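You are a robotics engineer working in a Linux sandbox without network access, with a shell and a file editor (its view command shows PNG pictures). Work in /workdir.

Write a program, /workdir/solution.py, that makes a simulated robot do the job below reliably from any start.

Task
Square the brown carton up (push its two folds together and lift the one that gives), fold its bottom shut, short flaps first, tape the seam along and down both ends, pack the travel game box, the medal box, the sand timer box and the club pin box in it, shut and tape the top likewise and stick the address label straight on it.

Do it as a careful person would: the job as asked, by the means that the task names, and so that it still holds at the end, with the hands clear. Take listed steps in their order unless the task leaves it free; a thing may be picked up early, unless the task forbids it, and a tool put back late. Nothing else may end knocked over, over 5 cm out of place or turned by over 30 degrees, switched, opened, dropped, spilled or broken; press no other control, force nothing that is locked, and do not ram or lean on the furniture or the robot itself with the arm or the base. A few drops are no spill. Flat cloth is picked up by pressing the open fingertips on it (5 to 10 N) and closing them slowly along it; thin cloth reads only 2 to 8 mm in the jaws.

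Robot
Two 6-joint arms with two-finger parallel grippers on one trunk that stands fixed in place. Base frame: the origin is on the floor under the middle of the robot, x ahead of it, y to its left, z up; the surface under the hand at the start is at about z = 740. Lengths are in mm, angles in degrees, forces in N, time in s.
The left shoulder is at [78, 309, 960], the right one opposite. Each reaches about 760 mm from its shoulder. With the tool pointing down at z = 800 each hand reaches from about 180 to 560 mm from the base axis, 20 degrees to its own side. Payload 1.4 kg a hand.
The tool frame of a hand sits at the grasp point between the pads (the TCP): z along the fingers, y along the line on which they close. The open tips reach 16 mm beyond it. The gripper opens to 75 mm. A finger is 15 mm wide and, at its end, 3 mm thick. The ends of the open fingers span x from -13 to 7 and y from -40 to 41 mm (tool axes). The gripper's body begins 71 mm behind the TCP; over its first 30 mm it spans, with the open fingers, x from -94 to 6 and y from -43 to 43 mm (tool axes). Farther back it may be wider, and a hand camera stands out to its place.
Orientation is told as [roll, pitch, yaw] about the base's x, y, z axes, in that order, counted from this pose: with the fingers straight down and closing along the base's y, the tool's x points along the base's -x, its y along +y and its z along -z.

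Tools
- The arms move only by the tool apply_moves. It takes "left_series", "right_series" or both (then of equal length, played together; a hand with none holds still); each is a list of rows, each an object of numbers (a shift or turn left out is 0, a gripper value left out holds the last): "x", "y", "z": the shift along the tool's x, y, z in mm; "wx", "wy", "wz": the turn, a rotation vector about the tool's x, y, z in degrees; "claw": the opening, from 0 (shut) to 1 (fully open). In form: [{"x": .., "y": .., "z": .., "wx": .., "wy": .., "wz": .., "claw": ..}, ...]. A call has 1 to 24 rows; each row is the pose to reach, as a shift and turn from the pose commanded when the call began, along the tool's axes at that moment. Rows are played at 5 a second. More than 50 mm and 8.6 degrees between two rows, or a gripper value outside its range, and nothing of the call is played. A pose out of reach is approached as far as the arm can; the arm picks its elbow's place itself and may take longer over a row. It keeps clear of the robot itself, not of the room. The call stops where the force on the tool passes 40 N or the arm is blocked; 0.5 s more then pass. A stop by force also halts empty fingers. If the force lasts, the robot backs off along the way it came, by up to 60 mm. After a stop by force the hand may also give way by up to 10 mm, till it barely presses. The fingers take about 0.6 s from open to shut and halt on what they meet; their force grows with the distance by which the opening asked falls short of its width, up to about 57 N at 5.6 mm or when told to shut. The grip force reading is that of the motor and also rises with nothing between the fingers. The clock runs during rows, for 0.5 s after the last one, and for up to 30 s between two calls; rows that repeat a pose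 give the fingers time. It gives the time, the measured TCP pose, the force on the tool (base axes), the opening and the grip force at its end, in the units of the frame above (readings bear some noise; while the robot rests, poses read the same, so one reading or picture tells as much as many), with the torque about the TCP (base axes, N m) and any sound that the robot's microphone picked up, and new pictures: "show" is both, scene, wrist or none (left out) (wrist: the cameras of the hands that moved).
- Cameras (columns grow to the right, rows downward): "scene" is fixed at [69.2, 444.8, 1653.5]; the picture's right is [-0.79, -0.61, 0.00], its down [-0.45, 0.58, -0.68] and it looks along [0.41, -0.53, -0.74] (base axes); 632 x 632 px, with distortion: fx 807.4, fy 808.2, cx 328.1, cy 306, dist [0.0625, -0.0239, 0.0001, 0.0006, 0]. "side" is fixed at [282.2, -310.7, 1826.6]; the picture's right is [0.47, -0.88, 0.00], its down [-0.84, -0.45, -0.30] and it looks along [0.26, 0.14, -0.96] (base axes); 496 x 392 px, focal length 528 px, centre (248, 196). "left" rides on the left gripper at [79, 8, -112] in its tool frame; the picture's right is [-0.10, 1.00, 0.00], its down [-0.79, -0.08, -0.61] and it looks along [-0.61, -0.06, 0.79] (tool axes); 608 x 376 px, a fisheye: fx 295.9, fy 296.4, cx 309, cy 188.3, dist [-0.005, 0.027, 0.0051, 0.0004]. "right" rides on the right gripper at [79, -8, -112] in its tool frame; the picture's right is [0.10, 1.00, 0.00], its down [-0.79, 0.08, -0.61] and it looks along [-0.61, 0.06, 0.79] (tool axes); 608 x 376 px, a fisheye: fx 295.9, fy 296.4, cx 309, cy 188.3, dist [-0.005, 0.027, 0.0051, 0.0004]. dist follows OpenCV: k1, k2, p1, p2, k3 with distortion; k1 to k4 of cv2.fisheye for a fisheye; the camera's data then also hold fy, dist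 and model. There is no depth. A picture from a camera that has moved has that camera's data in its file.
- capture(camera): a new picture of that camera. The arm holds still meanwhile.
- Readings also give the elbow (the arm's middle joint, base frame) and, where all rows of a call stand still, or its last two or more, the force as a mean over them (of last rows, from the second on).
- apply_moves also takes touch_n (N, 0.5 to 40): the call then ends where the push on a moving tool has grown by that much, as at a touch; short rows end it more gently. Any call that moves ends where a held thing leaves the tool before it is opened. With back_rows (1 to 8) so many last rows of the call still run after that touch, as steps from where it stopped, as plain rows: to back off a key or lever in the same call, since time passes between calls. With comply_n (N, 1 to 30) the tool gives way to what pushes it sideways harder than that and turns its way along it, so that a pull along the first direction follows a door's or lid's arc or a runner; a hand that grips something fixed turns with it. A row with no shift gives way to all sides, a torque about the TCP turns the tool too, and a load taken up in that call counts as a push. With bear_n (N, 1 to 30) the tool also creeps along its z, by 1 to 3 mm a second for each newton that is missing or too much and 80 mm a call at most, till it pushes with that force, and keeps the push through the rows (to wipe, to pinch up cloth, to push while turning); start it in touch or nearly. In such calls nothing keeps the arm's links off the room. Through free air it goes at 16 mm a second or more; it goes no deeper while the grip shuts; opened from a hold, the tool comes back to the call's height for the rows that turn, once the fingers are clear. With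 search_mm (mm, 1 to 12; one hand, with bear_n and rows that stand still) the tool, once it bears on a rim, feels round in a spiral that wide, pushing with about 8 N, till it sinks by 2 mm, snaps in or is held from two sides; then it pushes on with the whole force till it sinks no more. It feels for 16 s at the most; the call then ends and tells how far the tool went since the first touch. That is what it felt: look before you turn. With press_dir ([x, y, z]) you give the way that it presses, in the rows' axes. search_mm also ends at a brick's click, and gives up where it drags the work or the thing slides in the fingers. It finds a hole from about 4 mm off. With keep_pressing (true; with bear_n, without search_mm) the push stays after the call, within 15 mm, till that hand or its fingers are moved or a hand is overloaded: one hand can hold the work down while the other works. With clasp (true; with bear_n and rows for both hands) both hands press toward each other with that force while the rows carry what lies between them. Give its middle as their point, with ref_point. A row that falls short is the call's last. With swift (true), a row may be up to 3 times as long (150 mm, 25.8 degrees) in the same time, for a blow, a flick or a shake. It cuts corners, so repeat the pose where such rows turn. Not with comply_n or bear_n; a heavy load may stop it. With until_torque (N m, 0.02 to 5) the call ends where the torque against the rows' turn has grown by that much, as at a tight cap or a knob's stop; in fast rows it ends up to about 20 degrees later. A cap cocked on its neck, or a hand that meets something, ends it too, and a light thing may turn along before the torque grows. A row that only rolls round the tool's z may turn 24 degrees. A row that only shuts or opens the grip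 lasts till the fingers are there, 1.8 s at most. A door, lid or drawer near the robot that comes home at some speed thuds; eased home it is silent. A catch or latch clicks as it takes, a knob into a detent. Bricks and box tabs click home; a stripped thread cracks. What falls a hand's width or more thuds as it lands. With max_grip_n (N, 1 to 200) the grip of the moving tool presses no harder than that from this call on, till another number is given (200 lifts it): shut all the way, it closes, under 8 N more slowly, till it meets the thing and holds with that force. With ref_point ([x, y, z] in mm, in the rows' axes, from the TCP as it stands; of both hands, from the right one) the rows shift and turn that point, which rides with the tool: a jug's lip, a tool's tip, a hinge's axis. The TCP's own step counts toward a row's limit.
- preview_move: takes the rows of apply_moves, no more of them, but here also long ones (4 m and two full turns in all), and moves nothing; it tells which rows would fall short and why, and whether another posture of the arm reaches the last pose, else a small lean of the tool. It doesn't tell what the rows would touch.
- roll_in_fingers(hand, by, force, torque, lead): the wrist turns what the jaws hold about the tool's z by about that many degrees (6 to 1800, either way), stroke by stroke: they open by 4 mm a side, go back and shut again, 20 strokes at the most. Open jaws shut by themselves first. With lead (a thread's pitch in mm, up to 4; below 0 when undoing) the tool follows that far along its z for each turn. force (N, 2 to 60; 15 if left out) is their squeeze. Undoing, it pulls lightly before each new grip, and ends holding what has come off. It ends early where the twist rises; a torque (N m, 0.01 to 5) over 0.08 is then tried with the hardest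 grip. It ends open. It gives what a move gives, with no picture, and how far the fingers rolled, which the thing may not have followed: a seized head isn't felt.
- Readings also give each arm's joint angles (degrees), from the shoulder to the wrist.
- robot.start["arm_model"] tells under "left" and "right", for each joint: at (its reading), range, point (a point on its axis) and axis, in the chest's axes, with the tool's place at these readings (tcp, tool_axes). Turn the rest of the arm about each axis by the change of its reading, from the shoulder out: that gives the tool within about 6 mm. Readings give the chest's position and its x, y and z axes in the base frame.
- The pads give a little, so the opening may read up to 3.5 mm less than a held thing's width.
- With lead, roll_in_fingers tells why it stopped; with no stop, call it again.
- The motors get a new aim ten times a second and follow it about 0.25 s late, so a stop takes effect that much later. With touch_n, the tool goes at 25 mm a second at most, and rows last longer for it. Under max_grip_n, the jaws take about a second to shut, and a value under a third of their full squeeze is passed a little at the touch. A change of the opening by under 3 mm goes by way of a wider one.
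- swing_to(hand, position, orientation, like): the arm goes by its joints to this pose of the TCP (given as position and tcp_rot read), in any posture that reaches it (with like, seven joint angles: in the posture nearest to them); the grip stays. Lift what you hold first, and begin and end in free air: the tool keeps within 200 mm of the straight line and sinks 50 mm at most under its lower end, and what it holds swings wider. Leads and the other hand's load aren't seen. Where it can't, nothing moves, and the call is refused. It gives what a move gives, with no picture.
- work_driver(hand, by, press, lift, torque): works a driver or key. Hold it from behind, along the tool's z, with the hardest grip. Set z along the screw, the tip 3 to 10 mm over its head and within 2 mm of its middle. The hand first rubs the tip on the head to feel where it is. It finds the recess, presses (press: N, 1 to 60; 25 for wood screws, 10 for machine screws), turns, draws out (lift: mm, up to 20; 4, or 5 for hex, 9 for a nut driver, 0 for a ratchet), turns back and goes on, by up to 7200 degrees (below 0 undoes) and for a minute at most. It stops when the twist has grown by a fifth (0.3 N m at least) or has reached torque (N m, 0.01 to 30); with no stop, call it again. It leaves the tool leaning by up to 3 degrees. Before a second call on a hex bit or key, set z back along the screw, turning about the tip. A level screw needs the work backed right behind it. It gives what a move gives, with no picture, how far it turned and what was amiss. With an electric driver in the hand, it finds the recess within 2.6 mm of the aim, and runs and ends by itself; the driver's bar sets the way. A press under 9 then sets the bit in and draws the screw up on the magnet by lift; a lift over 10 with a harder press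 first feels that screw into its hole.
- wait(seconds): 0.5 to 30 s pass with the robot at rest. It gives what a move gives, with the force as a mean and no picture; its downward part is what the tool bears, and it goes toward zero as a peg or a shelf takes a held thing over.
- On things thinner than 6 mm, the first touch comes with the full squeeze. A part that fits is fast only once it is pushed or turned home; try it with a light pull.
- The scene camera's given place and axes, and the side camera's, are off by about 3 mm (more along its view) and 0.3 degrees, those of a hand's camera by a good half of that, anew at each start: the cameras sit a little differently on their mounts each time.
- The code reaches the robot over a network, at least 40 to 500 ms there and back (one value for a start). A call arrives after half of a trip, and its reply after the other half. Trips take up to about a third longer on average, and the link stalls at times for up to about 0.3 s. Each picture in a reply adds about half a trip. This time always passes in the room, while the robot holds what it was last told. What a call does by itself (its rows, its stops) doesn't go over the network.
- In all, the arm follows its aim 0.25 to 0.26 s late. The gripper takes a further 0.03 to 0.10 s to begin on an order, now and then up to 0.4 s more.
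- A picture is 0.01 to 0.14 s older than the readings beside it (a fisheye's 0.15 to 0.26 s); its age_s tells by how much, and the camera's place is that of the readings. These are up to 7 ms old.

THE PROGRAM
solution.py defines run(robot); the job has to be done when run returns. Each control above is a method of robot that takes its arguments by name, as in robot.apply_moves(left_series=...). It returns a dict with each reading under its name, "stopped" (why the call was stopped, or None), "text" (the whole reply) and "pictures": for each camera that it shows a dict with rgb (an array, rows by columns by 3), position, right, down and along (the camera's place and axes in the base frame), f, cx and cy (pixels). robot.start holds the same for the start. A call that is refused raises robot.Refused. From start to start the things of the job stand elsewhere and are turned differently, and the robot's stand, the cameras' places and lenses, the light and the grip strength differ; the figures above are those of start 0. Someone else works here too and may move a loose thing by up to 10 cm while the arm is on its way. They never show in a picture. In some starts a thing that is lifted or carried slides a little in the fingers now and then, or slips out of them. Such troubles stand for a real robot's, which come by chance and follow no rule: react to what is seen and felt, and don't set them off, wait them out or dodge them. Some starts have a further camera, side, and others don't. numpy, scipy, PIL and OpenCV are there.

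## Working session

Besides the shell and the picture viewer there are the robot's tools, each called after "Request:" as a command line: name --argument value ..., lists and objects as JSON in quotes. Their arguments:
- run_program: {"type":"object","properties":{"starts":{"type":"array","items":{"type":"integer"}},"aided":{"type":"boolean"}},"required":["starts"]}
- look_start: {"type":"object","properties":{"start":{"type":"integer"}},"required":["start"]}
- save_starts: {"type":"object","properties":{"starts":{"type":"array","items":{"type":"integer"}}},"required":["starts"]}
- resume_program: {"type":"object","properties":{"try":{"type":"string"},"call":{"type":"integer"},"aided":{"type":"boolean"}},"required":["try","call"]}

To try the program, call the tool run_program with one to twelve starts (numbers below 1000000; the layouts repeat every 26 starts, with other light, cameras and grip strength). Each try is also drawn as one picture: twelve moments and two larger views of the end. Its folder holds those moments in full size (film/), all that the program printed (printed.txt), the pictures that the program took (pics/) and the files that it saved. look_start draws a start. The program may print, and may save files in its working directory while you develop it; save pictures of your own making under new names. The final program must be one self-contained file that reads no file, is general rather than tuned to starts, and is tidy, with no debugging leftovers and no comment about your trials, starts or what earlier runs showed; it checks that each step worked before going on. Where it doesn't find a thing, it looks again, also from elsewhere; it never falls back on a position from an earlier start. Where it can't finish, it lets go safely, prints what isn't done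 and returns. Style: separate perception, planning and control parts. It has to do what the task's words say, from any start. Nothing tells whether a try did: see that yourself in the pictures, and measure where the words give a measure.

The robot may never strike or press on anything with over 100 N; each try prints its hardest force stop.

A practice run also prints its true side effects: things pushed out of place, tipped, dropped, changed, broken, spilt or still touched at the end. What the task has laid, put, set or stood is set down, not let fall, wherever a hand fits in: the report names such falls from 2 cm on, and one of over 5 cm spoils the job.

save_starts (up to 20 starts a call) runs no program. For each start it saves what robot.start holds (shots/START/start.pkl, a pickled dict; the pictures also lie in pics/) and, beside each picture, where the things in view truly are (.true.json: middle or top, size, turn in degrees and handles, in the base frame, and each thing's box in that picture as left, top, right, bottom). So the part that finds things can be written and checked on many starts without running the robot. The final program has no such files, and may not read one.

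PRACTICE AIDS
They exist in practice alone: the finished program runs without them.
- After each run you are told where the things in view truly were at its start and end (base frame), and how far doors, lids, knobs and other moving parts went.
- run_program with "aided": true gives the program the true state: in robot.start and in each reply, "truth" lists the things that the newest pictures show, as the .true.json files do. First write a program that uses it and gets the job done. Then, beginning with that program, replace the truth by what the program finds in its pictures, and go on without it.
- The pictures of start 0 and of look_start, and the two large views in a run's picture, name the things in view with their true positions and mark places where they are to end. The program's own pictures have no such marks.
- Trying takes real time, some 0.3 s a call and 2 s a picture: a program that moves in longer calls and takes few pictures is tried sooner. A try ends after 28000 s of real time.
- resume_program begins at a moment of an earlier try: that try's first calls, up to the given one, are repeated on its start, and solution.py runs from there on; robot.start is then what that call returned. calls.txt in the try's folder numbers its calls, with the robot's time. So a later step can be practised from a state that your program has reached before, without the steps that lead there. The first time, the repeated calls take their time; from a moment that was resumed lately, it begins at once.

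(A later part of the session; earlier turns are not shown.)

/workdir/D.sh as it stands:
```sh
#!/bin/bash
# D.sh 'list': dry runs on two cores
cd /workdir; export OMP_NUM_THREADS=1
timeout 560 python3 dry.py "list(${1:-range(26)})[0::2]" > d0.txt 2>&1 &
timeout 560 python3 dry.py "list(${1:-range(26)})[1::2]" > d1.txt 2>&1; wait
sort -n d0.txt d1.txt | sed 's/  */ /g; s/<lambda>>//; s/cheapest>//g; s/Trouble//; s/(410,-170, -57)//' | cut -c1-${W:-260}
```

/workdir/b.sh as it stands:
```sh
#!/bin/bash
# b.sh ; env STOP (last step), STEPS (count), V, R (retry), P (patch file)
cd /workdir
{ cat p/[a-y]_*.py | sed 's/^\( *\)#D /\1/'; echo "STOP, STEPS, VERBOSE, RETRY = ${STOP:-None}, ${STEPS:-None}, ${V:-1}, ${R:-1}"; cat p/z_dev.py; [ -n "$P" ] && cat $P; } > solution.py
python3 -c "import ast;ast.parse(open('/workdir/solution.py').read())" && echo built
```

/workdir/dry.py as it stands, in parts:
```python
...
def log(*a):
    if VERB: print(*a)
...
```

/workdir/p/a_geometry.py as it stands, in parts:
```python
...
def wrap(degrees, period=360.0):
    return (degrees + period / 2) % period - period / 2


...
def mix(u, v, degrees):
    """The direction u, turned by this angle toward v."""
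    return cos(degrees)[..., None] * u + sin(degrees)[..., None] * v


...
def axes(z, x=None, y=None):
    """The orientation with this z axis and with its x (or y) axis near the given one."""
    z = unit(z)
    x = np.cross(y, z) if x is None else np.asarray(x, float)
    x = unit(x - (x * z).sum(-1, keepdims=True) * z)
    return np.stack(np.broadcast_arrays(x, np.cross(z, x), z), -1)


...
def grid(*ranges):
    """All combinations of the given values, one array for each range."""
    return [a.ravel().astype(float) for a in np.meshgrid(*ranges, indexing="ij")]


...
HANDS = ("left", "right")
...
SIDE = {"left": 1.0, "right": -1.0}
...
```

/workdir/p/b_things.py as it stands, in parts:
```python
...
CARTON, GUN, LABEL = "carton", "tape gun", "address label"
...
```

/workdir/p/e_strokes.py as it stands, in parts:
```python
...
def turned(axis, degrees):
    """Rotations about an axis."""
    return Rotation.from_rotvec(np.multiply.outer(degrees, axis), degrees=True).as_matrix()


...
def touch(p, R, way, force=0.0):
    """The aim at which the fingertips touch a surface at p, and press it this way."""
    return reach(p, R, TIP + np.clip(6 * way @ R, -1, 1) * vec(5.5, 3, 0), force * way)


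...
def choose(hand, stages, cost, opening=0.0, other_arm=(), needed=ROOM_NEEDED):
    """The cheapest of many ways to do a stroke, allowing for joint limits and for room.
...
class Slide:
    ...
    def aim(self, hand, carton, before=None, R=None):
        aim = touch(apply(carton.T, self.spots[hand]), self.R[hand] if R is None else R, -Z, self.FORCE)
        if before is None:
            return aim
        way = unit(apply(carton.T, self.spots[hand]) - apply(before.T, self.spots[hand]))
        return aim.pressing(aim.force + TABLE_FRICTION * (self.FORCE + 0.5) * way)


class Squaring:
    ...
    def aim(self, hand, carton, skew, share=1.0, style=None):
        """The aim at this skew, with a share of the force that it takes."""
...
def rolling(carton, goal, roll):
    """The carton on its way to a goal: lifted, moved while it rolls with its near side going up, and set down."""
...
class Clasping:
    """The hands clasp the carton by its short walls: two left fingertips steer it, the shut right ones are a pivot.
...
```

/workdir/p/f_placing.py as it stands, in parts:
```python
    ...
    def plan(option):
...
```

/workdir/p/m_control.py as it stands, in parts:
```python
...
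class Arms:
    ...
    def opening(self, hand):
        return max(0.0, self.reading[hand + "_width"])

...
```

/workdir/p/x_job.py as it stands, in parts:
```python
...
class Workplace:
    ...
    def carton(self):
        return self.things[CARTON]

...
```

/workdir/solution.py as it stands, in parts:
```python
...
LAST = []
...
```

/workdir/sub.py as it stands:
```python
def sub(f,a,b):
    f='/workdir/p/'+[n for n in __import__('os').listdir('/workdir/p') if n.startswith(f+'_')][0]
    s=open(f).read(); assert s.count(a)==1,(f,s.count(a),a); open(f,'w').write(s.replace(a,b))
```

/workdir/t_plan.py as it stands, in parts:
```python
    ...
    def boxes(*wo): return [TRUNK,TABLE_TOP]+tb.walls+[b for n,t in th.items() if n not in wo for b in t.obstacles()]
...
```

```bash
cd /workdir; cat p/b_things.py p/d_planning.py dry.py
```

```text
# =============================================================================
# MODELS: the things of the job
# =============================================================================
CARTON, GUN, LABEL = "carton", "tape gun", "address label"
RIGID = ("x", "y", "z", "rx", "ry", "rz")


class Thing:
    """A pose, and the angles of whatever bends."""

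    WEIGHT, MASS_CENTRE = 0.6, np.zeros(3)
    LEAST_SUPPORT = 0.5                                         # the share of its outline that a match must show

    def __init__(self, T, angles=None):
        self.T, self.angles = T, angles or {}

    def changed(self, **fields):
        twin = object.__new__(type(self))
        twin.__dict__.update(self.__dict__, **fields)
        return twin

    def bent(self, angles):
        return self.changed(angles={**self.angles, **angles})

    def nudged(self, steps):
        """The thing after small steps along or about its own axes (RIGID) and of its angles."""
        motion = [steps.get(key, 0.0) for key in RIGID]
        thing = self.bent({key: self.angles[key] + step for key, step in steps.items() if key not in RIGID})
        thing.T = self.T @ pose(motion[:3], rotation(motion[3:]))
        return thing

    @property
    def centre(self):
        return self.T[:3, 3]

    @property
    def yaw(self):
        return heading(self.T[:3, 0])

    def spread(self, loose=()):
        """What may differ from a good guess, and by how much."""
        return {"x": 15.0, "y": 15.0, "rz": 8.0, **dict.fromkeys(loose, 5.0)}

    def parts(self):
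        """Its boxes in its own frame."""
        raise NotImplementedError

    def boxes(self):
        return [box._replace(T=self.T @ box.T) for box in self.parts()]

    def obstacles(self):
        return self.boxes()


# The carton's inner length and width, its board, and the length of its flaps.
LENGTH, WIDTH, BOARD, FLAP = 220.0, 150.0, 3.5, 75.0
WALLS = ("near", "right", "far", "left")
SHORT, LONG = ("left", "right"), ("far", "near")
HALF_WALL = {"near": 50.5, "far": 50.5, "left": 47.0, "right": 47.0}
UPPER, LOWER = 1, -1
HALF_LENGTH = LENGTH / 2 + BOARD


class Carton(Thing):
    """Its frame is level when it rests, in the middle of the tube, with x along the long walls to the right.

    Standing, the tube's axis is z and the flaps (wall, UPPER) are on top. Lying, the "near" wall is on the
    table and the UPPER flaps point along y. "skew" is the angle between a long and a short wall.
    """

    LEAST_SUPPORT = 0.56

    def __init__(self, x, y, yaw):
        super().__init__(on_table(x, y, 0, yaw), {"skew": 2.0, **{(w, e): 0.0 for w in WALLS for e in (UPPER, LOWER)}})
        self.lying = True
        self.T = self.resting().T

    def panels(self):
        """Walls and flaps by name, as boxes in the carton's frame; a panel's z points inward."""
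        across = WIDTH / 2 * level(self.angles["skew"])
        corners = [LENGTH / 2 * a * X + b * across for a, b in ((-1, -1), (1, -1), (1, 1), (-1, 1))]
        tube = pose(R=np.column_stack([X, Z, Y]) if self.lying else np.eye(3))
        panels = {}
        for wall, a, b in zip(WALLS, corners, corners[1:] + corners[:1]):
            along, half, height = tube[:3, :3] @ unit(b - a), norm(b - a) / 2, HALF_WALL[wall]
            inward = tube[:3, :3] @ vec(a[1] - b[1], b[0] - a[0], 0) / (2 * half)
            middle, up = tube[:3, :3] @ (a + b) / 2, tube[:3, 2]
            panels[wall] = Box(pose(middle - inward * BOARD / 2, np.column_stack([along, up, inward])),
                               vec(half, height, BOARD / 2))
            for end in (UPPER, LOWER):
                c, s = cos(self.angles[wall, end]), sin(self.angles[wall, end])
                out, face = c * end * up + s * inward, c * inward - s * end * up
                panels[wall, end] = Box(pose(middle + end * height * up + out * FLAP / 2 - face * BOARD / 2,
                                             np.column_stack([along, out, face])), vec(half - 2.5, FLAP / 2, BOARD / 2))
        return panels

    def parts(self):
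        return list(self.panels().values())

    def spread(self, loose=()):
        springy = [key for key, angle in self.angles.items() if 10 < angle != 90]
        return super().spread([*springy, *loose])

    def resting(self):
        """The carton level on the table, with its middle where it is."""
        depth = max(np.abs(box.T[2, :3]) @ box.half - box.T[2, 3] for box in self.parts())
        return self.changed(T=on_table(*self.centre[:2], TABLE + depth, self.yaw))

    def at(self, x, y, yaw):
        return self.changed(T=on_table(x, y, self.centre[2], yaw))

    def skewed(self, skew):
        """The lying carton at another skew, with its lowest wall where it is."""
        slide = WIDTH / 2 * (cos(skew) - cos(self.angles["skew"]))
        return self.nudged({"x": slide}).bent({"skew": skew}).resting()

    def rolled(self):
        """The carton after a quarter turn about its length, with its near side going up."""
        if self.lying:
            flaps = {(wall, -end): self.angles[wall, end] for wall in WALLS for end in (UPPER, LOWER)}
            return self.changed(lying=False).bent(flaps).resting()
        opposite = {"near": "far", "far": "near", "left": "left", "right": "right"}
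        flaps = {(opposite[wall], end): self.angles[wall, end] for wall in WALLS for end in (UPPER, LOWER)}
        return self.changed(lying=True).bent({**flaps, "skew": 180 - self.angles["skew"]}).resting()

    def folded(self, walls, angle, end=UPPER):
        return self.bent({(wall, end): angle for wall in walls})

    def flap_point(self, wall, angle, radius):
        """A point on the outside of an upper flap at this angle, the way out along the flap, and the way into it."""
        T = self.T @ self.folded([wall], angle).panels()[wall, UPPER].T
        return apply(T, [0, radius - FLAP / 2, -BOARD / 2]), T[:3, 1], T[:3, 2]

    @property
    def lid(self):
        """The height of the standing carton when it is shut."""
        return self.centre[2] + HALF_WALL["near"] + BOARD


class Item(Thing):
    """One of the boxes to pack; x runs along its longer level side."""

    SIZES = {"travel game box": (115, 52, 34), "medal box": (56, 50, 26), "sand timer box": (85, 34, 34),
             "club pin box": (60, 40, 24)}

    def __init__(self, name, T, size=None):
        super().__init__(T)
        self.name, self.size = name, vec(*(size or self.SIZES[name]))

    def parts(self):
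        return [Box(pose(), self.size / 2)]


class Gun(Thing):
    """The tape gun. It lies on its side with x toward the roller and the tape's way out on its -y side."""

    ROLLER, ROLLER_RADIUS = vec(141, -50, 0), 12.5
    HEIGHT, HANDLE_WIDTH, WEIGHT, MASS_CENTRE = 29.0, 22.0, 4.2, vec(20, 0, 0)
    ROLL, HANDLE = vec(37, 7, 0), vec(-86, -17, 0)
    BALLS = np.vstack([rod((-140, -17, 0), (-20, -17, 0), 20, 20), rod((60, -30, 0), (115, -35, 0), 28, 20),
                       [[*(vec(37, 7, 0) + 30 * level(a)), 29] for a in range(0, 360, 45)],
                       rod((141, -50, -18), (141, -50, 18), 12.5, 18)])

    def parts(self):
        return [Box(pose(self.HANDLE), vec(64, 11, 16)), Box(pose(self.ROLL), vec(55, 55, 24), True),
                Box(pose(self.ROLL + 24 * Z), vec(37, 37, 1), True), Box(pose(self.ROLLER), vec(12.5, 12.5, 26), True)]

    def obstacles(self):
        return self.boxes() + [Box(self.T @ pose([95, -30, 0]), vec(50, 28, 29))]


class Label(Thing):
    """The address label; x runs along its length, away from its free end."""

    HALF, HEIGHT = vec(48, 32, 0.2), 75.0

    def spread(self, loose=()):
        return {**super().spread(), "z": 1.5}

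    def parts(self):
        return [Box(pose(), self.HALF)]

    def feeder(self):
        """The feeder that the label lies on."""
        return Box(self.T @ pose([33, 0, -self.HEIGHT / 2 - 0.5]), vec(61, 60, self.HEIGHT / 2))

    def obstacles(self):
        return [self.feeder(), Box(self.T @ pose(-3 * Z), self.HALF + 3)]


CELL = 5.0
MAP_X, MAP_Y = np.arange(150, 900, CELL), np.arange(-850, 500, CELL)


class Table(namedtuple("Table", "edge bare walls")):
    """The x of the front edge, a map of the top (true where nothing unknown is), and boxes round what stands there."""

    def holds(self, points):
        """Whether the table is bare under each set of points."""
        i = np.clip((points[..., 0] - MAP_X[0]) / CELL, 0, len(MAP_X) - 1).astype(int)
        j = np.clip((points[..., 1] - MAP_Y[0]) / CELL, 0, len(MAP_Y) - 1).astype(int)
        return (self.bare[i, j] & (points[..., 0] > self.edge)).all(-1)


# =============================================================================
# PLANNING: ways through free air
# =============================================================================
class Aim(namedtuple("Aim", "T force point", defaults=[np.zeros(3), TIP])):
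    """A true pose of the tool, and the force that it is to put on the world at a point of its own."""

    def toward(self, other, share):
        return Aim(blend(self.T, other.T, share), self.force + share * (other.force - self.force),
                   self.point + share * (other.point - self.point))

    def pressing(self, force):
        return self._replace(force=np.asarray(force, float))

    def off(self, shift):
        """This aim shifted, with no force."""
        return Aim(shifted(self.T, shift), point=self.point)


JOINT_WEIGHT = vec(7, 7, 5, 4, 3, 1.7)                          # about the mm that a degree of each joint moves


def route(hand, start, goal, shape, boxes, other_arm, wanted=22.0):
    """Joint angles from start to goal whose straight connections keep clear of the boxes and the other arm."""
    def room(q):
        return room_of(hand, q, shape, boxes, other_arm)

    def length(step):
        return norm(step * JOINT_WEIGHT)

    ends = np.array([start, goal])
    room_at_ends = room(ends)

    def free(a, b):
        q = np.linspace(a, b, int(length(b - a) / 20) + 2)
        needed = np.minimum(wanted, (room_at_ends - 1 + 0.1 * length(q[:, None] - ends)).min(1))
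        return all(np.all(room(q[k::4]) >= needed[k::4]) for k in range(min(4, len(q))))

    def straightened(path):
        path = [q for a, b in zip(path, path[1:]) for q in np.linspace(a, b, 3, endpoint=False)] + [goal]
        short, k = [start], 0
        while k < len(path) - 1:
            k = next((j for j in range(len(path) - 1, k + 1, -1) if free(path[k], path[j])), k + 1)
            short.append(path[k])
        return short

    if free(start, goal):
        return [start, goal]
    random = np.random.default_rng(0)
    trees = [[start]], [[goal]]
    for i in range(3000):
        mine, theirs = trees[i % 2], trees[1 - i % 2]
        q = mine[random.integers(len(mine))][-1] + random.normal(size=6) * random.choice([12, 30, 60, 110]) / JOINT_WEIGHT
        if joint_margin(q) < 3:
            continue
        stem, other = (min(tree, key=lambda branch: length(branch[-1] - q)) for tree in (mine, theirs))
        if free(stem[-1], q):
            mine.append(stem + [q])
            if free(q, other[-1]):
                return straightened(straightened((stem + [q] + other[::-1])[::1 if i % 2 == 0 else -1]))
    raise Trouble(f"the {hand} arm finds no free way")


exec(open('/workdir/t_plan.py').read().split("def one(")[0])
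import traceback
def log(*a):
    if VERB: print(*a)
def truth_of(n): return ''
class Mock:
    Refused=KeyError
    def __init__(s): s.start=pickle.load(open('/workdir/shots/19/start.pkl','rb')); s.state={**s.start,'stopped':None,'text':'heard rip snap'}; s.n=0; s.t=0; s.pics=0
    def apply_moves(s,**k): s.n+=1; s.t+=.7+.2*len(k.get('left_series') or k['right_series']); return s.state
    def wait(s,seconds): s.n+=1; s.t+=seconds; return s.state
_play=Arms.play
def play(self,paths,openings=None,**o):
    _play(self,paths,openings,**o); st=self.robot.state
    for h in paths: st[h+'_joint angles']=np.insert(joint_angles(h,self.aim[h].T),2,0)
    for h,w in (openings or {}).items(): st[h+'_width']=max(w,self.robot.between.get(h,0) if w==0 else 0)
Arms.play=play
def look(self,*c,**k): self.robot.pics+=len(c); return []
Arms.look=look; Arms.feel=lambda *a:None
def observe(self,name,loose=None,cameras=('scene',*HANDS)): self.arms.look(*cameras); return 0
Workplace.observe=observe; Workplace.check_grasp=lambda s,h:None
_pick=Workplace.pick
def pick(self,name,hand,grasp,width,*a,**k):
    self.arms.robot.between={hand:width}; _pick(self,name,hand,grasp,width,*a,**k); self.arms.robot.between={}
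    OUT.append(f"{name[:2]}{hand[0].upper()}")
Workplace.pick=pick
_slide=Job.slide
def slide(self,goal): OUT.append('S'+P(self.carton.T)+P(goal.T)); _slide(self,goal)
Job.slide=slide
if os.path.exists('/workdir/dry_patch.py'): exec(open('/workdir/dry_patch.py').read())
def one(s):
    global OUT
    OUT=[f'{s:2d}']; t0=time.process_time(); r=Mock(); r.between={}; job=Job(r); th,job.table=layout(s)
    job.things={CARTON:th['carton'],GUN:th['gun'],LABEL:th['label'],**{n:th[n] for n in Item.SIZES}}
    for h in HANDS: job.arms.travel(h,Aim(Posture(h,SURVEY[h][0]).tool),UNSEEN,opening=0)
    for name,step in job.steps()[1:]:
        try: step()
        except Exception as e:
            tb=traceback.extract_tb(e.__traceback__)
            OUT.append(f'FAIL [{name}] {e!r} '+'>'.join(f"{f.name}" for f in tb[1:])+f":{tb[-1].lineno}"); break
    print(OUT[0],job.place and P(job.place.T),*OUT[1:],f'| {r.n} calls {r.pics} pics {r.t:.0f}s cpu {time.process_time()-t0:.0f}',flush=True); return job
VERB=len(sys.argv)>2
if __name__=='__main__':
    for s in eval(sys.argv[1]): one(s)
```

```bash
cd /workdir; cat sub.py; python3 - <<'E'
from sub import sub
sub('e','''    Both hands lean only across the line on which they close, so that their pads touch.
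    """

    FORCE, OPENING = 7.0, {"left": 72.0, "right": 0.0}

    def __init__(self, carton, goal, roll, boxes):
        path = rolling(carton, goal, roll)
        places = [path[0], *path[1:-1:4], path[-1]]
        self.R, self.cost, arm = {}, 0.0, ()
        for hand in HANDS:
            spin, tilt = grid(range(0, 360, 15), range(-60, 51, 10))
            line, steering = mix(Y, Z, spin), np.abs(wrap(spin - 90, 180))
            R = axes(mix(SIDE[hand] * X, np.cross(SIDE[hand] * X, line), tilt), y=line)
            cost = np.abs(tilt) / 6 + np.where(steering < 50, steering / 4, np.inf) if hand == "left" else np.abs(np.abs(tilt) - 30) / 3
            stages = [(self.aim(hand, place, R=R), boxes + place.boxes()) for place in places]
            stages += [(self.aim(hand, place, back=30, R=R), boxes) for place in (path[0], path[-1])]
            choice = choose(hand, stages, cost, self.OPENING[hand], arm)
            self.R[hand], arm = R[choice.index], choice.arm
            self.cost += choice.cost
''','''    The hands lean across the line on which they close, so that their pads touch. Unless tape keeps the carton
    square, the left fingertips lie along the wall's width, which does.
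    """

    FORCE = 7.0

    def __init__(self, carton, goal, roll, boxes, taped):
        path = rolling(carton, goal, roll)
        places = [path[0], *path[1:-1:4], path[-1]]
        self.opening = {"left": 62.0 if taped else 72.0, "right": 0.0}
        self.R, arm = {}, ()
        for hand in HANDS:
            spin, tilt, cant = grid(range(0, 360, 15), range(-60, 51, 10), (0,) if hand == "left" else (-40, -20, 0, 20, 40))
            line, astray = mix(Y, Z, spin), np.abs(wrap(spin - 90 * carton.lying, 180))
            R = axes(mix(SIDE[hand] * X, np.cross(SIDE[hand] * X, line), tilt), y=line) @ turned(X, cant)
            if hand == "left":
                cost = np.abs(tilt) / 6 + (astray / 8 if taped else np.where(astray < 50, astray / 4, np.inf))
            else:
                cost = np.abs(np.abs(tilt) - 30) / 3 + np.abs(cant) / 4 + 40 * (cant != 0)
            stages = [(self.aim(hand, place, R=R), boxes + place.boxes()) for place in places]
            stages += [(self.aim(hand, place, back=30, R=R), boxes) for place in (path[0], path[-1])]
            choice = choose(hand, stages, cost, self.opening[hand], arm)
            self.R[hand], arm = R[choice.index], choice.arm
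            #D log("   clasp", hand, spin[choice.index], tilt[choice.index], cant[choice.index], LAST[-1])
''')
sub('y','Clasping(self.carton, self.place, roll, self.boxes(CARTON))','Clasping(self.carton, self.place, roll, self.boxes(CARTON), self.seams > 0)')
sub('y','for hand in HANDS}, plan.OPENING)','for hand in HANDS}, plan.opening)')
E
cat t_plan.py | head -30; OMP_NUM_THREADS=1 D=e timeout 300 python3 dry.py '[1]' v 2>&1 | cut -c1-200 | tail -20; nproc
```

```text
def sub(f,a,b):
    f='/workdir/p/'+[n for n in __import__('os').listdir('/workdir/p') if n.startswith(f+'_')][0]
    s=open(f).read(); assert s.count(a)==1,(f,s.count(a),a); open(f,'w').write(s.replace(a,b))
exec(open('t_p1.py').read().split("if __name__")[0])
L=pickle.load(open('layouts.pkl','rb'))
def layout(s):
    o=L[s]; edge=245 if s==25 else o['tb'][0]
    bare=np.ones((len(MAP_X),len(MAP_Y)),bool); bare[:,MAP_Y>340]=False; bare[MAP_X>edge+450]=False
    walls=[Box(pose([edge+450+155,-290,TABLE]),vec(155,190,260))]
    things={'carton':Carton(*o['c']),'gun':Gun(o['g']),'label':Label(o['l']),**{n:Item(n,T) for n,T in o['its'].items()}}
    return things,Table(edge,bare,walls)
def P(T): return '(%3.0f,%4.0f,%4.0f)'%(T[0,3],T[1,3],heading(T[:3,0]))
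def one(s):
    th,tb=layout(s); out=[f'{s:2d}']; t0=time.process_time()
    def boxes(*wo): return [TRUNK,TABLE_TOP]+tb.walls+[b for n,t in th.items() if n not in wo for b in t.obstacles()]
    try:
        fixed=boxes('carton',*Item.SIZES)
        W=work_place(th['carton'],th['label'],tb,fixed); out.append('W'+P(W.T))
        flat=squaring_place(th['carton'],W,tb,fixed); moved=distance(flat.T,th['carton'].T)>1 or abs(flat.yaw-th['carton'].yaw)>1
        out.append('S'+P(th['carton'].T)+('->'+P(flat.T) if moved else ''))
        keep=squaring_zones(th['carton'],flat,W)+[work_zone(W)]
        for n in Item.SIZES:
            if room_to_boxes(placed(th[n].T,body(th[n])),keep)<0:
                tr=parking(th[n],tb,boxes(n),keep,ARMS); th[n]=th[n].changed(T=tr.path[-1]); out.append(f'park {n[:5]} {tr.hand[0]}{tr.cost:.0f}')
        if moved: Slide(th['carton'],flat,boxes('carton'))
        th['carton']=W
        g=th['gun']; m=joint_margin(joint_angles('right',g.T@TAPING_GRASP)); out.append(f'gun m{m:.0f}')
        if m<6:
            tr=turning_gun(g,tb,boxes('gun'),[work_zone(W)],ARMS); out.append(f'{P(tr.path[-1])}c{tr.cost:.0f}')
        c=W.folded(WALLS,90,LOWER).resting(); th['carton']=c; packed={}
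        for n in Item.SIZES:
            o=n[:5]
            for k in range(4):
 1 (410,-170, -57) FAIL [square the carton up] TypeError("Clasping.__init__() missing 1 required positional argument: 'taped'") square>lay_out>squaring_place:232 | 2 calls 0 pics 4s cpu 1
2
```

```bash
cd /workdir; cat p/f_placing.py
```

```text
# =============================================================================
# PLANNING: picking and placing
# =============================================================================
TAPING_GRASP = pose([-55, -17, -3], axes(mix(-Z, X, 30), y=-Y))
Grasps = namedtuple("Grasps", "T cost width")                   # poses of the tool in a thing's frame
Goals = namedtuple("Goals", "paths cost")                       # for each goal, a thing's poses on its way down
Transfer = namedtuple("Transfer", "hand grasp width path cost")


def grasps_of(thing):
    """From above, leaning about the line on which the fingers close; the gun by its handle, close to its weight."""
    if isinstance(thing, Gun):
        lean, flip = grid(range(20, 51, 5), (-1, 1))
        T = pose([-50, -17, -3], axes(mix(-Z, X, lean), y=np.multiply.outer(flip, Y)))
        return Grasps(T, np.abs(lean - 28) / 5, np.full(len(T), Gun.HANDLE_WIDTH))
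    turn, lean, offset = grid((0, 90, 180, 270), range(-55, 56, 5), (-0.3, -0.15, 0, 0.15, 0.3))
    width, length = thing.size[np.int32(turn % 180 == 0)], thing.size[np.int32(turn % 180 != 0)]
    tips = (offset * (length - 30) + 8 * sin(lean))[:, None] * level(turn) + (thing.size[2] / 2 - 16) * Z
    T = reach(tips, axes(mix(-Z, level(turn), lean), y=level(turn + 90))).T
    cost = np.abs(lean) / 6 + np.abs(offset) * 10 + np.maximum(0, width - 53) * 2
    return Grasps(T[width < 62], cost[width < 62], width[width < 62])


def body(thing):
    """Balls that stand for a thing, in its own frame."""
    if isinstance(thing, Gun):
        return Gun.BALLS
    radius = max(thing.parts()[0].half[2], 8.0)
    x, y = grid(*[np.linspace(-h, h, int(h / 9) + 2) for h in thing.parts()[0].half[:2] - radius + 3])
    return np.column_stack([x, y, 0 * x, 0 * x + radius])


def onto_table(places, cost):
    return Goals(np.stack([shifted(places, 45 * Z), places], 1), cost)


def transfer(thing, goals, boxes, hands=HANDS, grasps=None, needed=ROOM_NEEDED):
    """How one hand best takes a thing to one of the goals. A thing with no pose may lie anywhere."""
    grasps = grasps or grasps_of(thing)
    lifts = [] if thing.T is None else [thing.T, shifted(thing.T, 45 * Z)]

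    def plan(option):
        hand, width = option
        reachable = grasps.width == width
        for T in lifts:
            reachable &= joint_margin(joint_angles(hand, T @ grasps.T)) > MARGIN_NEEDED
        k, g = (index.astype(int) for index in grid(np.flatnonzero(reachable), range(len(goals.paths))))
        if not len(k):
            raise Trouble(f"the {hand} hand has no reach")
        stages = [(Aim(T @ grasps.T[k]), boxes) for T in lifts + list(np.swapaxes(goals.paths[g], 0, 1))[::-1]]
        choice = choose(hand, stages, grasps.cost[k] + goals.cost[g], width + 8, needed=needed)
        return Transfer(hand, grasps.T[k[choice.index]], width, goals.paths[g[choice.index]], choice.cost)

    return cheapest(itertools.product(hands, set(grasps.width)), plan)[1]


def free_places(thing, xs, ys, yaws, table, boxes, room):
    """Level poses at which a thing would lie on bare table, clear of some boxes."""
    x, y, yaw = grid(xs, ys, yaws)
    T = pose(np.column_stack([x, y, 0 * x + thing.centre[2]]), turned(Z, yaw))
    balls = placed(T, body(thing))
    rim = balls[..., :3] + (balls[..., 3:] + 12) * unit(balls[..., :3] - T[:, None, :3, 3])
    return T[table.holds(rim) & (room_to_boxes(balls, [box for box in boxes if box is not TABLE_TOP]) > room)]


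def suited(places, hand, grasp, opening, boxes, count):
    """Of some places, those at which a hand can use a grasp with the most ease."""
    q = joint_angles(hand, places @ grasp)
    margin = np.minimum(joint_margin(q), joint_margin(joint_angles(hand, shifted(places @ grasp, 70 * Z))))
    places, q, margin = (values[margin > MARGIN_NEEDED + 4] for values in (places, q, margin))
    if not len(places):
        raise Trouble("there is no free place in reach")
    room = room_of(hand, q, working_shape(hand, opening), [box for box in boxes if box is not TABLE_TOP])
    cost = np.maximum(0, 25 - margin) + 3 * np.maximum(0, ROOM_WANTED - room)
    best = np.argsort(cost)[:count]
    return places[best], cost[best]


def parking(item, table, boxes, keep_out):
    """A transfer that takes an item out of the way."""
    places = free_places(item, range(260, 600, 25), range(-50, 420, 25), range(0, 180, 30), table, boxes + keep_out, 28)
    cost = norm(places[:, :2, 3] - [390, 130]) / 15
    return transfer(item, onto_table(places[np.argsort(cost)[:80]], np.sort(cost)[:80]), boxes)


def turning_gun(gun, table, boxes, keep_out):
    """A transfer that lays the gun so that the right hand can take it for taping."""
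    places = free_places(gun, range(380, 620, 30), range(-720, -400, 25), range(10, 100, 8), table, boxes + keep_out, 20)
    places, cost = suited(places, "right", TAPING_GRASP, 50, boxes, 150)
    cost = cost + distance(places, gun.T) / 40 + angle_between(places, gun.T) / 10
    return transfer(gun, onto_table(places, cost), boxes, ["right"])


def homing(gun, home, boxes):
    """A transfer that lays the gun at its own place, or close to it."""
    x, y, yaw = grid((-15, 0, 15), (-15, 0, 15), (-8, 0, 8))
    places = home.T @ pose(np.column_stack([x, y, 0 * x]), turned(Z, yaw))
    return transfer(gun, onto_table(places, np.hypot(x, y) / 3 + np.abs(yaw) / 2), boxes, ["right"])


# Where each item goes: what it lies on, and its place across the carton. All keep to the middle of its length,
# out of the short flaps' way.
SLOTS = {"travel game box": (None, 31.0), "medal box": ("travel game box", 34.0),
         "sand timer box": (None, -30.0), "club pin box": ("sand timer box", -30.0)}


def into_carton(item, carton, packed):
    """Goals in an item's slot. The hand comes down in the middle and swings the item out toward the long wall."""
    below, across = SLOTS[item.name]
    floor = TABLE + 2 * BOARD
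    if below in packed:
        floor = packed[below].centre[2] + packed[below].size[2] / 2
        across += np.clip(apply(inv(carton.T), packed[below].centre)[1] - SLOTS[below][1], -12, 12)
    along, inset, tilt = grid((0, 4, 8), (0, 3, 6), (0, 5, 10, 14))
    side, rise = np.sign(across), floor + item.size[2] / 2 + item.size[1] / 2 * sin(tilt)
    over = carton.lid + FLAP + 12 - floor
    path = []
    for up, share, ease in ((over, 0, 8), (0.7 * over, 0, 0), (0.43 * over, 0.45, 0), (0.19 * over, 0.9, 0), (0, 1, 0)):
        p = lid_point(carton, along, (across - side * inset) * share) * [1, 1, 0] + np.multiply.outer(rise + up, Z)
        path.append(pose(p, carton.T[:3, :3] @ turned(X, side * tilt * share + ease)))
    return Goals(np.stack(path, 1), along / 2 + 2.2 * inset + tilt / 2)


def packing(item, carton, packed, table, boxes):
    """The transfer that packs an item, or else one that lays it where a hand can take it for that; and which it is."""
    goals, grasps = into_carton(item, carton, packed), grasps_of(item)
    grasps = Grasps(*(field[grasps.width == item.size[1]] for field in grasps))
    about = boxes + carton.boxes()
    ideal = transfer(item.changed(T=None), goals, about, grasps=grasps, needed=0)
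    try:
        direct = transfer(item, goals, about, grasps=grasps, needed=0)
        if direct.cost < ideal.cost + 14:
            return direct, True
    except Trouble:
        pass
    places = free_places(item, range(240, 560, 20), range(-420, 200, 20), range(0, 360, 15), table, about, 25)
    places, cost = suited(places[places[:, 1, 3] > min(item.centre[1], 0) - 120], ideal.hand, ideal.grasp, 75, about, 120)
    return transfer(item, onto_table(places, cost), about), False


class Labelling:
    """The left hand takes the label by its free end and lays it on the near flap; the right one presses it on."""

    BITE, OPENING, ACROSS = 16.0, 22.0, -40.0

    def __init__(self, label, carton, boxes):
        options = grid(range(-40, 41, 10), range(15, 36, 5), (-1, 1))
        about = boxes + carton.boxes()
        stages = [(self.take(label.T, back, options), about) for back in (0, 45)]
        stages += [(self.take(shifted(label.T, 60 * Z), 30, options), about), (self.lay(carton, 8, style=options), about)]
        choice = choose("left", stages, np.abs(options[0]) / 2 + np.abs(options[1] - 20), self.OPENING, needed=2)
        self.style = [option[choice.index] for option in options]
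        R = ORIENTATIONS[slant(ORIENTATIONS, -Z) < 51]
        stages = [(self.press(carton, along, 0, up, R=R), about) for along, up in ((30, 0), (30, 40))]
        self.R = R[choose("right", stages, np.abs(slant(R, -Z) - 20) / 3, other_arm=choice.arm[3:]).index]

    def take(self, T, back=0.0, style=None, steeper=0.0):
        """The aim at which the fingers have the free end of a label at T between them, or are back from there."""
        swing, pitch, flip = style or self.style
        R = axes(mix(level(swing), -Z, pitch), y=np.multiply.outer(flip, Z))
        R = T[:3, :3] @ rotation(steeper * Y) @ R
        return reach(apply(T, [self.BITE - Label.HALF[0] - back, 0, 0]), R)

    def goal(self, carton):
        return pose(lid_point(carton, 0, self.ACROSS), carton.T[:3, :3])

    def lay(self, carton, up, back=0.0, style=None):
        return self.take(shifted(self.goal(carton), up * Z), back, style, steeper=15)

    def press(self, carton, along, across, up=0.0, force=0.0, R=None):
        return touch(apply(self.goal(carton), [along, across, up]), self.R if R is None else R, -Z, force)


# =============================================================================
# PLANNING: where to work
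# =============================================================================
def zone(carton, left, right, near, far, height=200.0):
    """A box on the table that reaches this far from the carton's middle."""
    middle = pose([(right - left) / 2, (far - near) / 2, 0])
    return Box(on_table(*carton.centre[:2], TABLE, carton.yaw) @ middle, vec((left + right) / 2, (near + far) / 2, height))


def room_between(zones, boxes):
    """How far some zones are from the things that stand on the table."""
    x, y = grid(np.linspace(-1, 1, 17), np.linspace(-1, 1, 13))
    points = np.vstack([apply(T, np.column_stack([x, y, 0 * x]) * half + 15 * Z) for T, half, _ in zones])
    return room_to_boxes(np.column_stack([points, 0 * points[:, 0]]), [box for box in boxes if box is not TABLE_TOP])


def work_zone(place):
    return zone(place, 165, 175, 128, 128)


def work_place(carton, label, table, boxes):
    """The standing carton at a place where all the work on it is in reach."""
    x, y, yaw = grid(range(390, 481, 10), range(-290, -139, 15), (-62, -57, -52))
    standing = carton.skewed(90).rolled()
    for i in np.argsort(np.hypot(1.3 * (x - 415), y + 170) + 3 * np.abs(yaw + 57)):
        place = standing.at(x[i], y[i], yaw[i])
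        if x[i] > table.edge + 88 and room_between([zone(place, 120, 120, 115, 115)], boxes) > 5:
            upright = place.folded(WALLS, 90, LOWER).resting()
            try:
                Labelling(label, upright.folded(WALLS, 90), boxes)
                for stage in (place, upright):
                    Folding(stage.folded(SHORT, 90), LONG, boxes)
                    Folding(stage, SHORT, boxes)
                return place
            except Trouble:
                continue
    raise Trouble("there is no room to work")


def squaring_zones(carton, flat, place):
    """What the carton and the fingers pass over on the way to the squaring place, there, and on to the work place."""
    shares = np.linspace(0, 1, 5)
    return ([zone(between(carton, flat, share), 188, 188, 126, 126) for share in shares[1:]] + [zone(flat, 300, 205, 126, 126)]
            + [zone(between(flat.skewed(90), place, share), 115, 115, 135, 135) for share in shares[:-1]])


def squaring_place(carton, place, table, boxes):
    """The flat carton where it can be squared up: where it lies, if that will do, or else as near as may be."""
    dx, dy, yaw = grid(range(-120, 41, 20), range(-120, 81, 20), (carton.yaw, -90, -80, -70, -60))
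    effort = np.hypot(dx, dy) + 2 * np.abs(wrap(yaw - carton.yaw))
    effort[effort < 30] *= 20
    for i in np.argsort(effort)[:400]:
        flat = carton.at(carton.centre[0] + dx[i], carton.centre[1] + dy[i], yaw[i])
        folds = Squaring.folds(flat, 2)
        zones = squaring_zones(carton, flat, place)
        if not -104 < flat.yaw < -55 or folds[:, 0].min() < table.edge + 70 or room_between(zones[4 * (effort[i] == 0):], boxes) < 4:
            continue
        try:
            if Squaring(flat, boxes).cost + Clasping(flat.skewed(90), place, 90, boxes).cost < (55 if effort[i] else 70):
                return flat
        except Trouble:
            continue
    raise Trouble("there is no room to square the carton")
```

```bash
cd /workdir; python3 - <<'E'
from sub import sub
sub('e','''            self.R[hand], arm = R[choice.index], choice.arm
            #D log("   clasp", hand''','''            self.R[hand], arm = R[choice.index], choice.arm
            self.cost += choice.cost
            #D log("   clasp", hand''')
sub('e','''        self.R, arm = {}, ()
        for hand in HANDS:
            spin, tilt, cant''','''        self.R, self.cost, arm = {}, 0.0, ()
        for hand in HANDS:
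            spin, tilt, cant''')
sub('e','def __init__(self, carton, goal, roll, boxes, taped):','def __init__(self, carton, goal, roll, boxes, taped=False):')
E
OMP_NUM_THREADS=1 D=e timeout 300 python3 dry.py '[1]' v 2>&1 | cut -c1-200 | tail -20
```

```text
   tape (-124, 24, 0, (0, 1)) [0. 0. 0.] [0. 0. 1.] [-0. -0.  0.]
   tape (-95, 12.5, 0, (1, -6)) [0. 0. 0.] [-0.5  0.8 -6. ] [-0. -0.  0.]
   tape (-60, 12.5, 0, (1, -6)) [-0.  0.  0.] [-0.5  0.8 -6. ] [-0. -0.  0.]
   tape (-20, 12.5, 0, (1, -6)) [-0.  0.  0.] [-0.5  0.8 -6. ] [-0. -0.  0.]
   tape (20, 12.5, 0, (1, -6)) [-0.  0.  0.] [-0.5  0.8 -6. ] [-0. -0.  0.]
   tape (60, 12.5, 0, (1, -6)) [-0.  0.  0.] [-0.5  0.8 -6. ] [-0. -0.  0.]
   tape (100, 12.5, 0, (1, -6)) [-0.  0.  0.] [-0.5  0.8 -6. ] [-0. -0.  0.]
   tape (100, 12.5, 52, (0, -4)) [ 0. -0.  0.] [-0.  0. -4.] [-0. -0.  0.]
   tape (132, -15, 52) [ 0. -0.  0.] [ 0. -0. -0.] [-0. -0.  0.]
   tape (126, -15, 52, (-5.5, 0)) [ 0. -0.  0.] [ 3.  -4.6 -0. ] [-0. -0.  0.]
   tape (126, -30, 52, (-5.5, -1)) [ 0. -0.  0.] [ 3.  -4.6 -1. ] [-0. -0.  0.]
   tape (126, -45, 52, (-5.5, -1)) [ 0. -0.  0.] [ 3.  -4.6 -1. ] [-0. -0.  0.]
   tape (126, -62, 52, (-5.5, -1)) [ 0. -0.  0.] [ 3.  -4.6 -1. ] [-0. -0.  0.]
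   put miss [0. 0. 0.]
   pick miss [0. 0. 0.]
   width 22.0 22.0
   put miss [0. 0. 0.]

 [ 376.5 -191.8  848. ] -57.00000000000001
 1 (410,-170, -57) taR taR trL trR meL meR saL saR clR taR taR | 515 calls 177 pics 1147s cpu 20
```

```bash
cd /workdir; ./b.sh; (./D.sh > dry.log 2>&1 &)
```

```text
built
```

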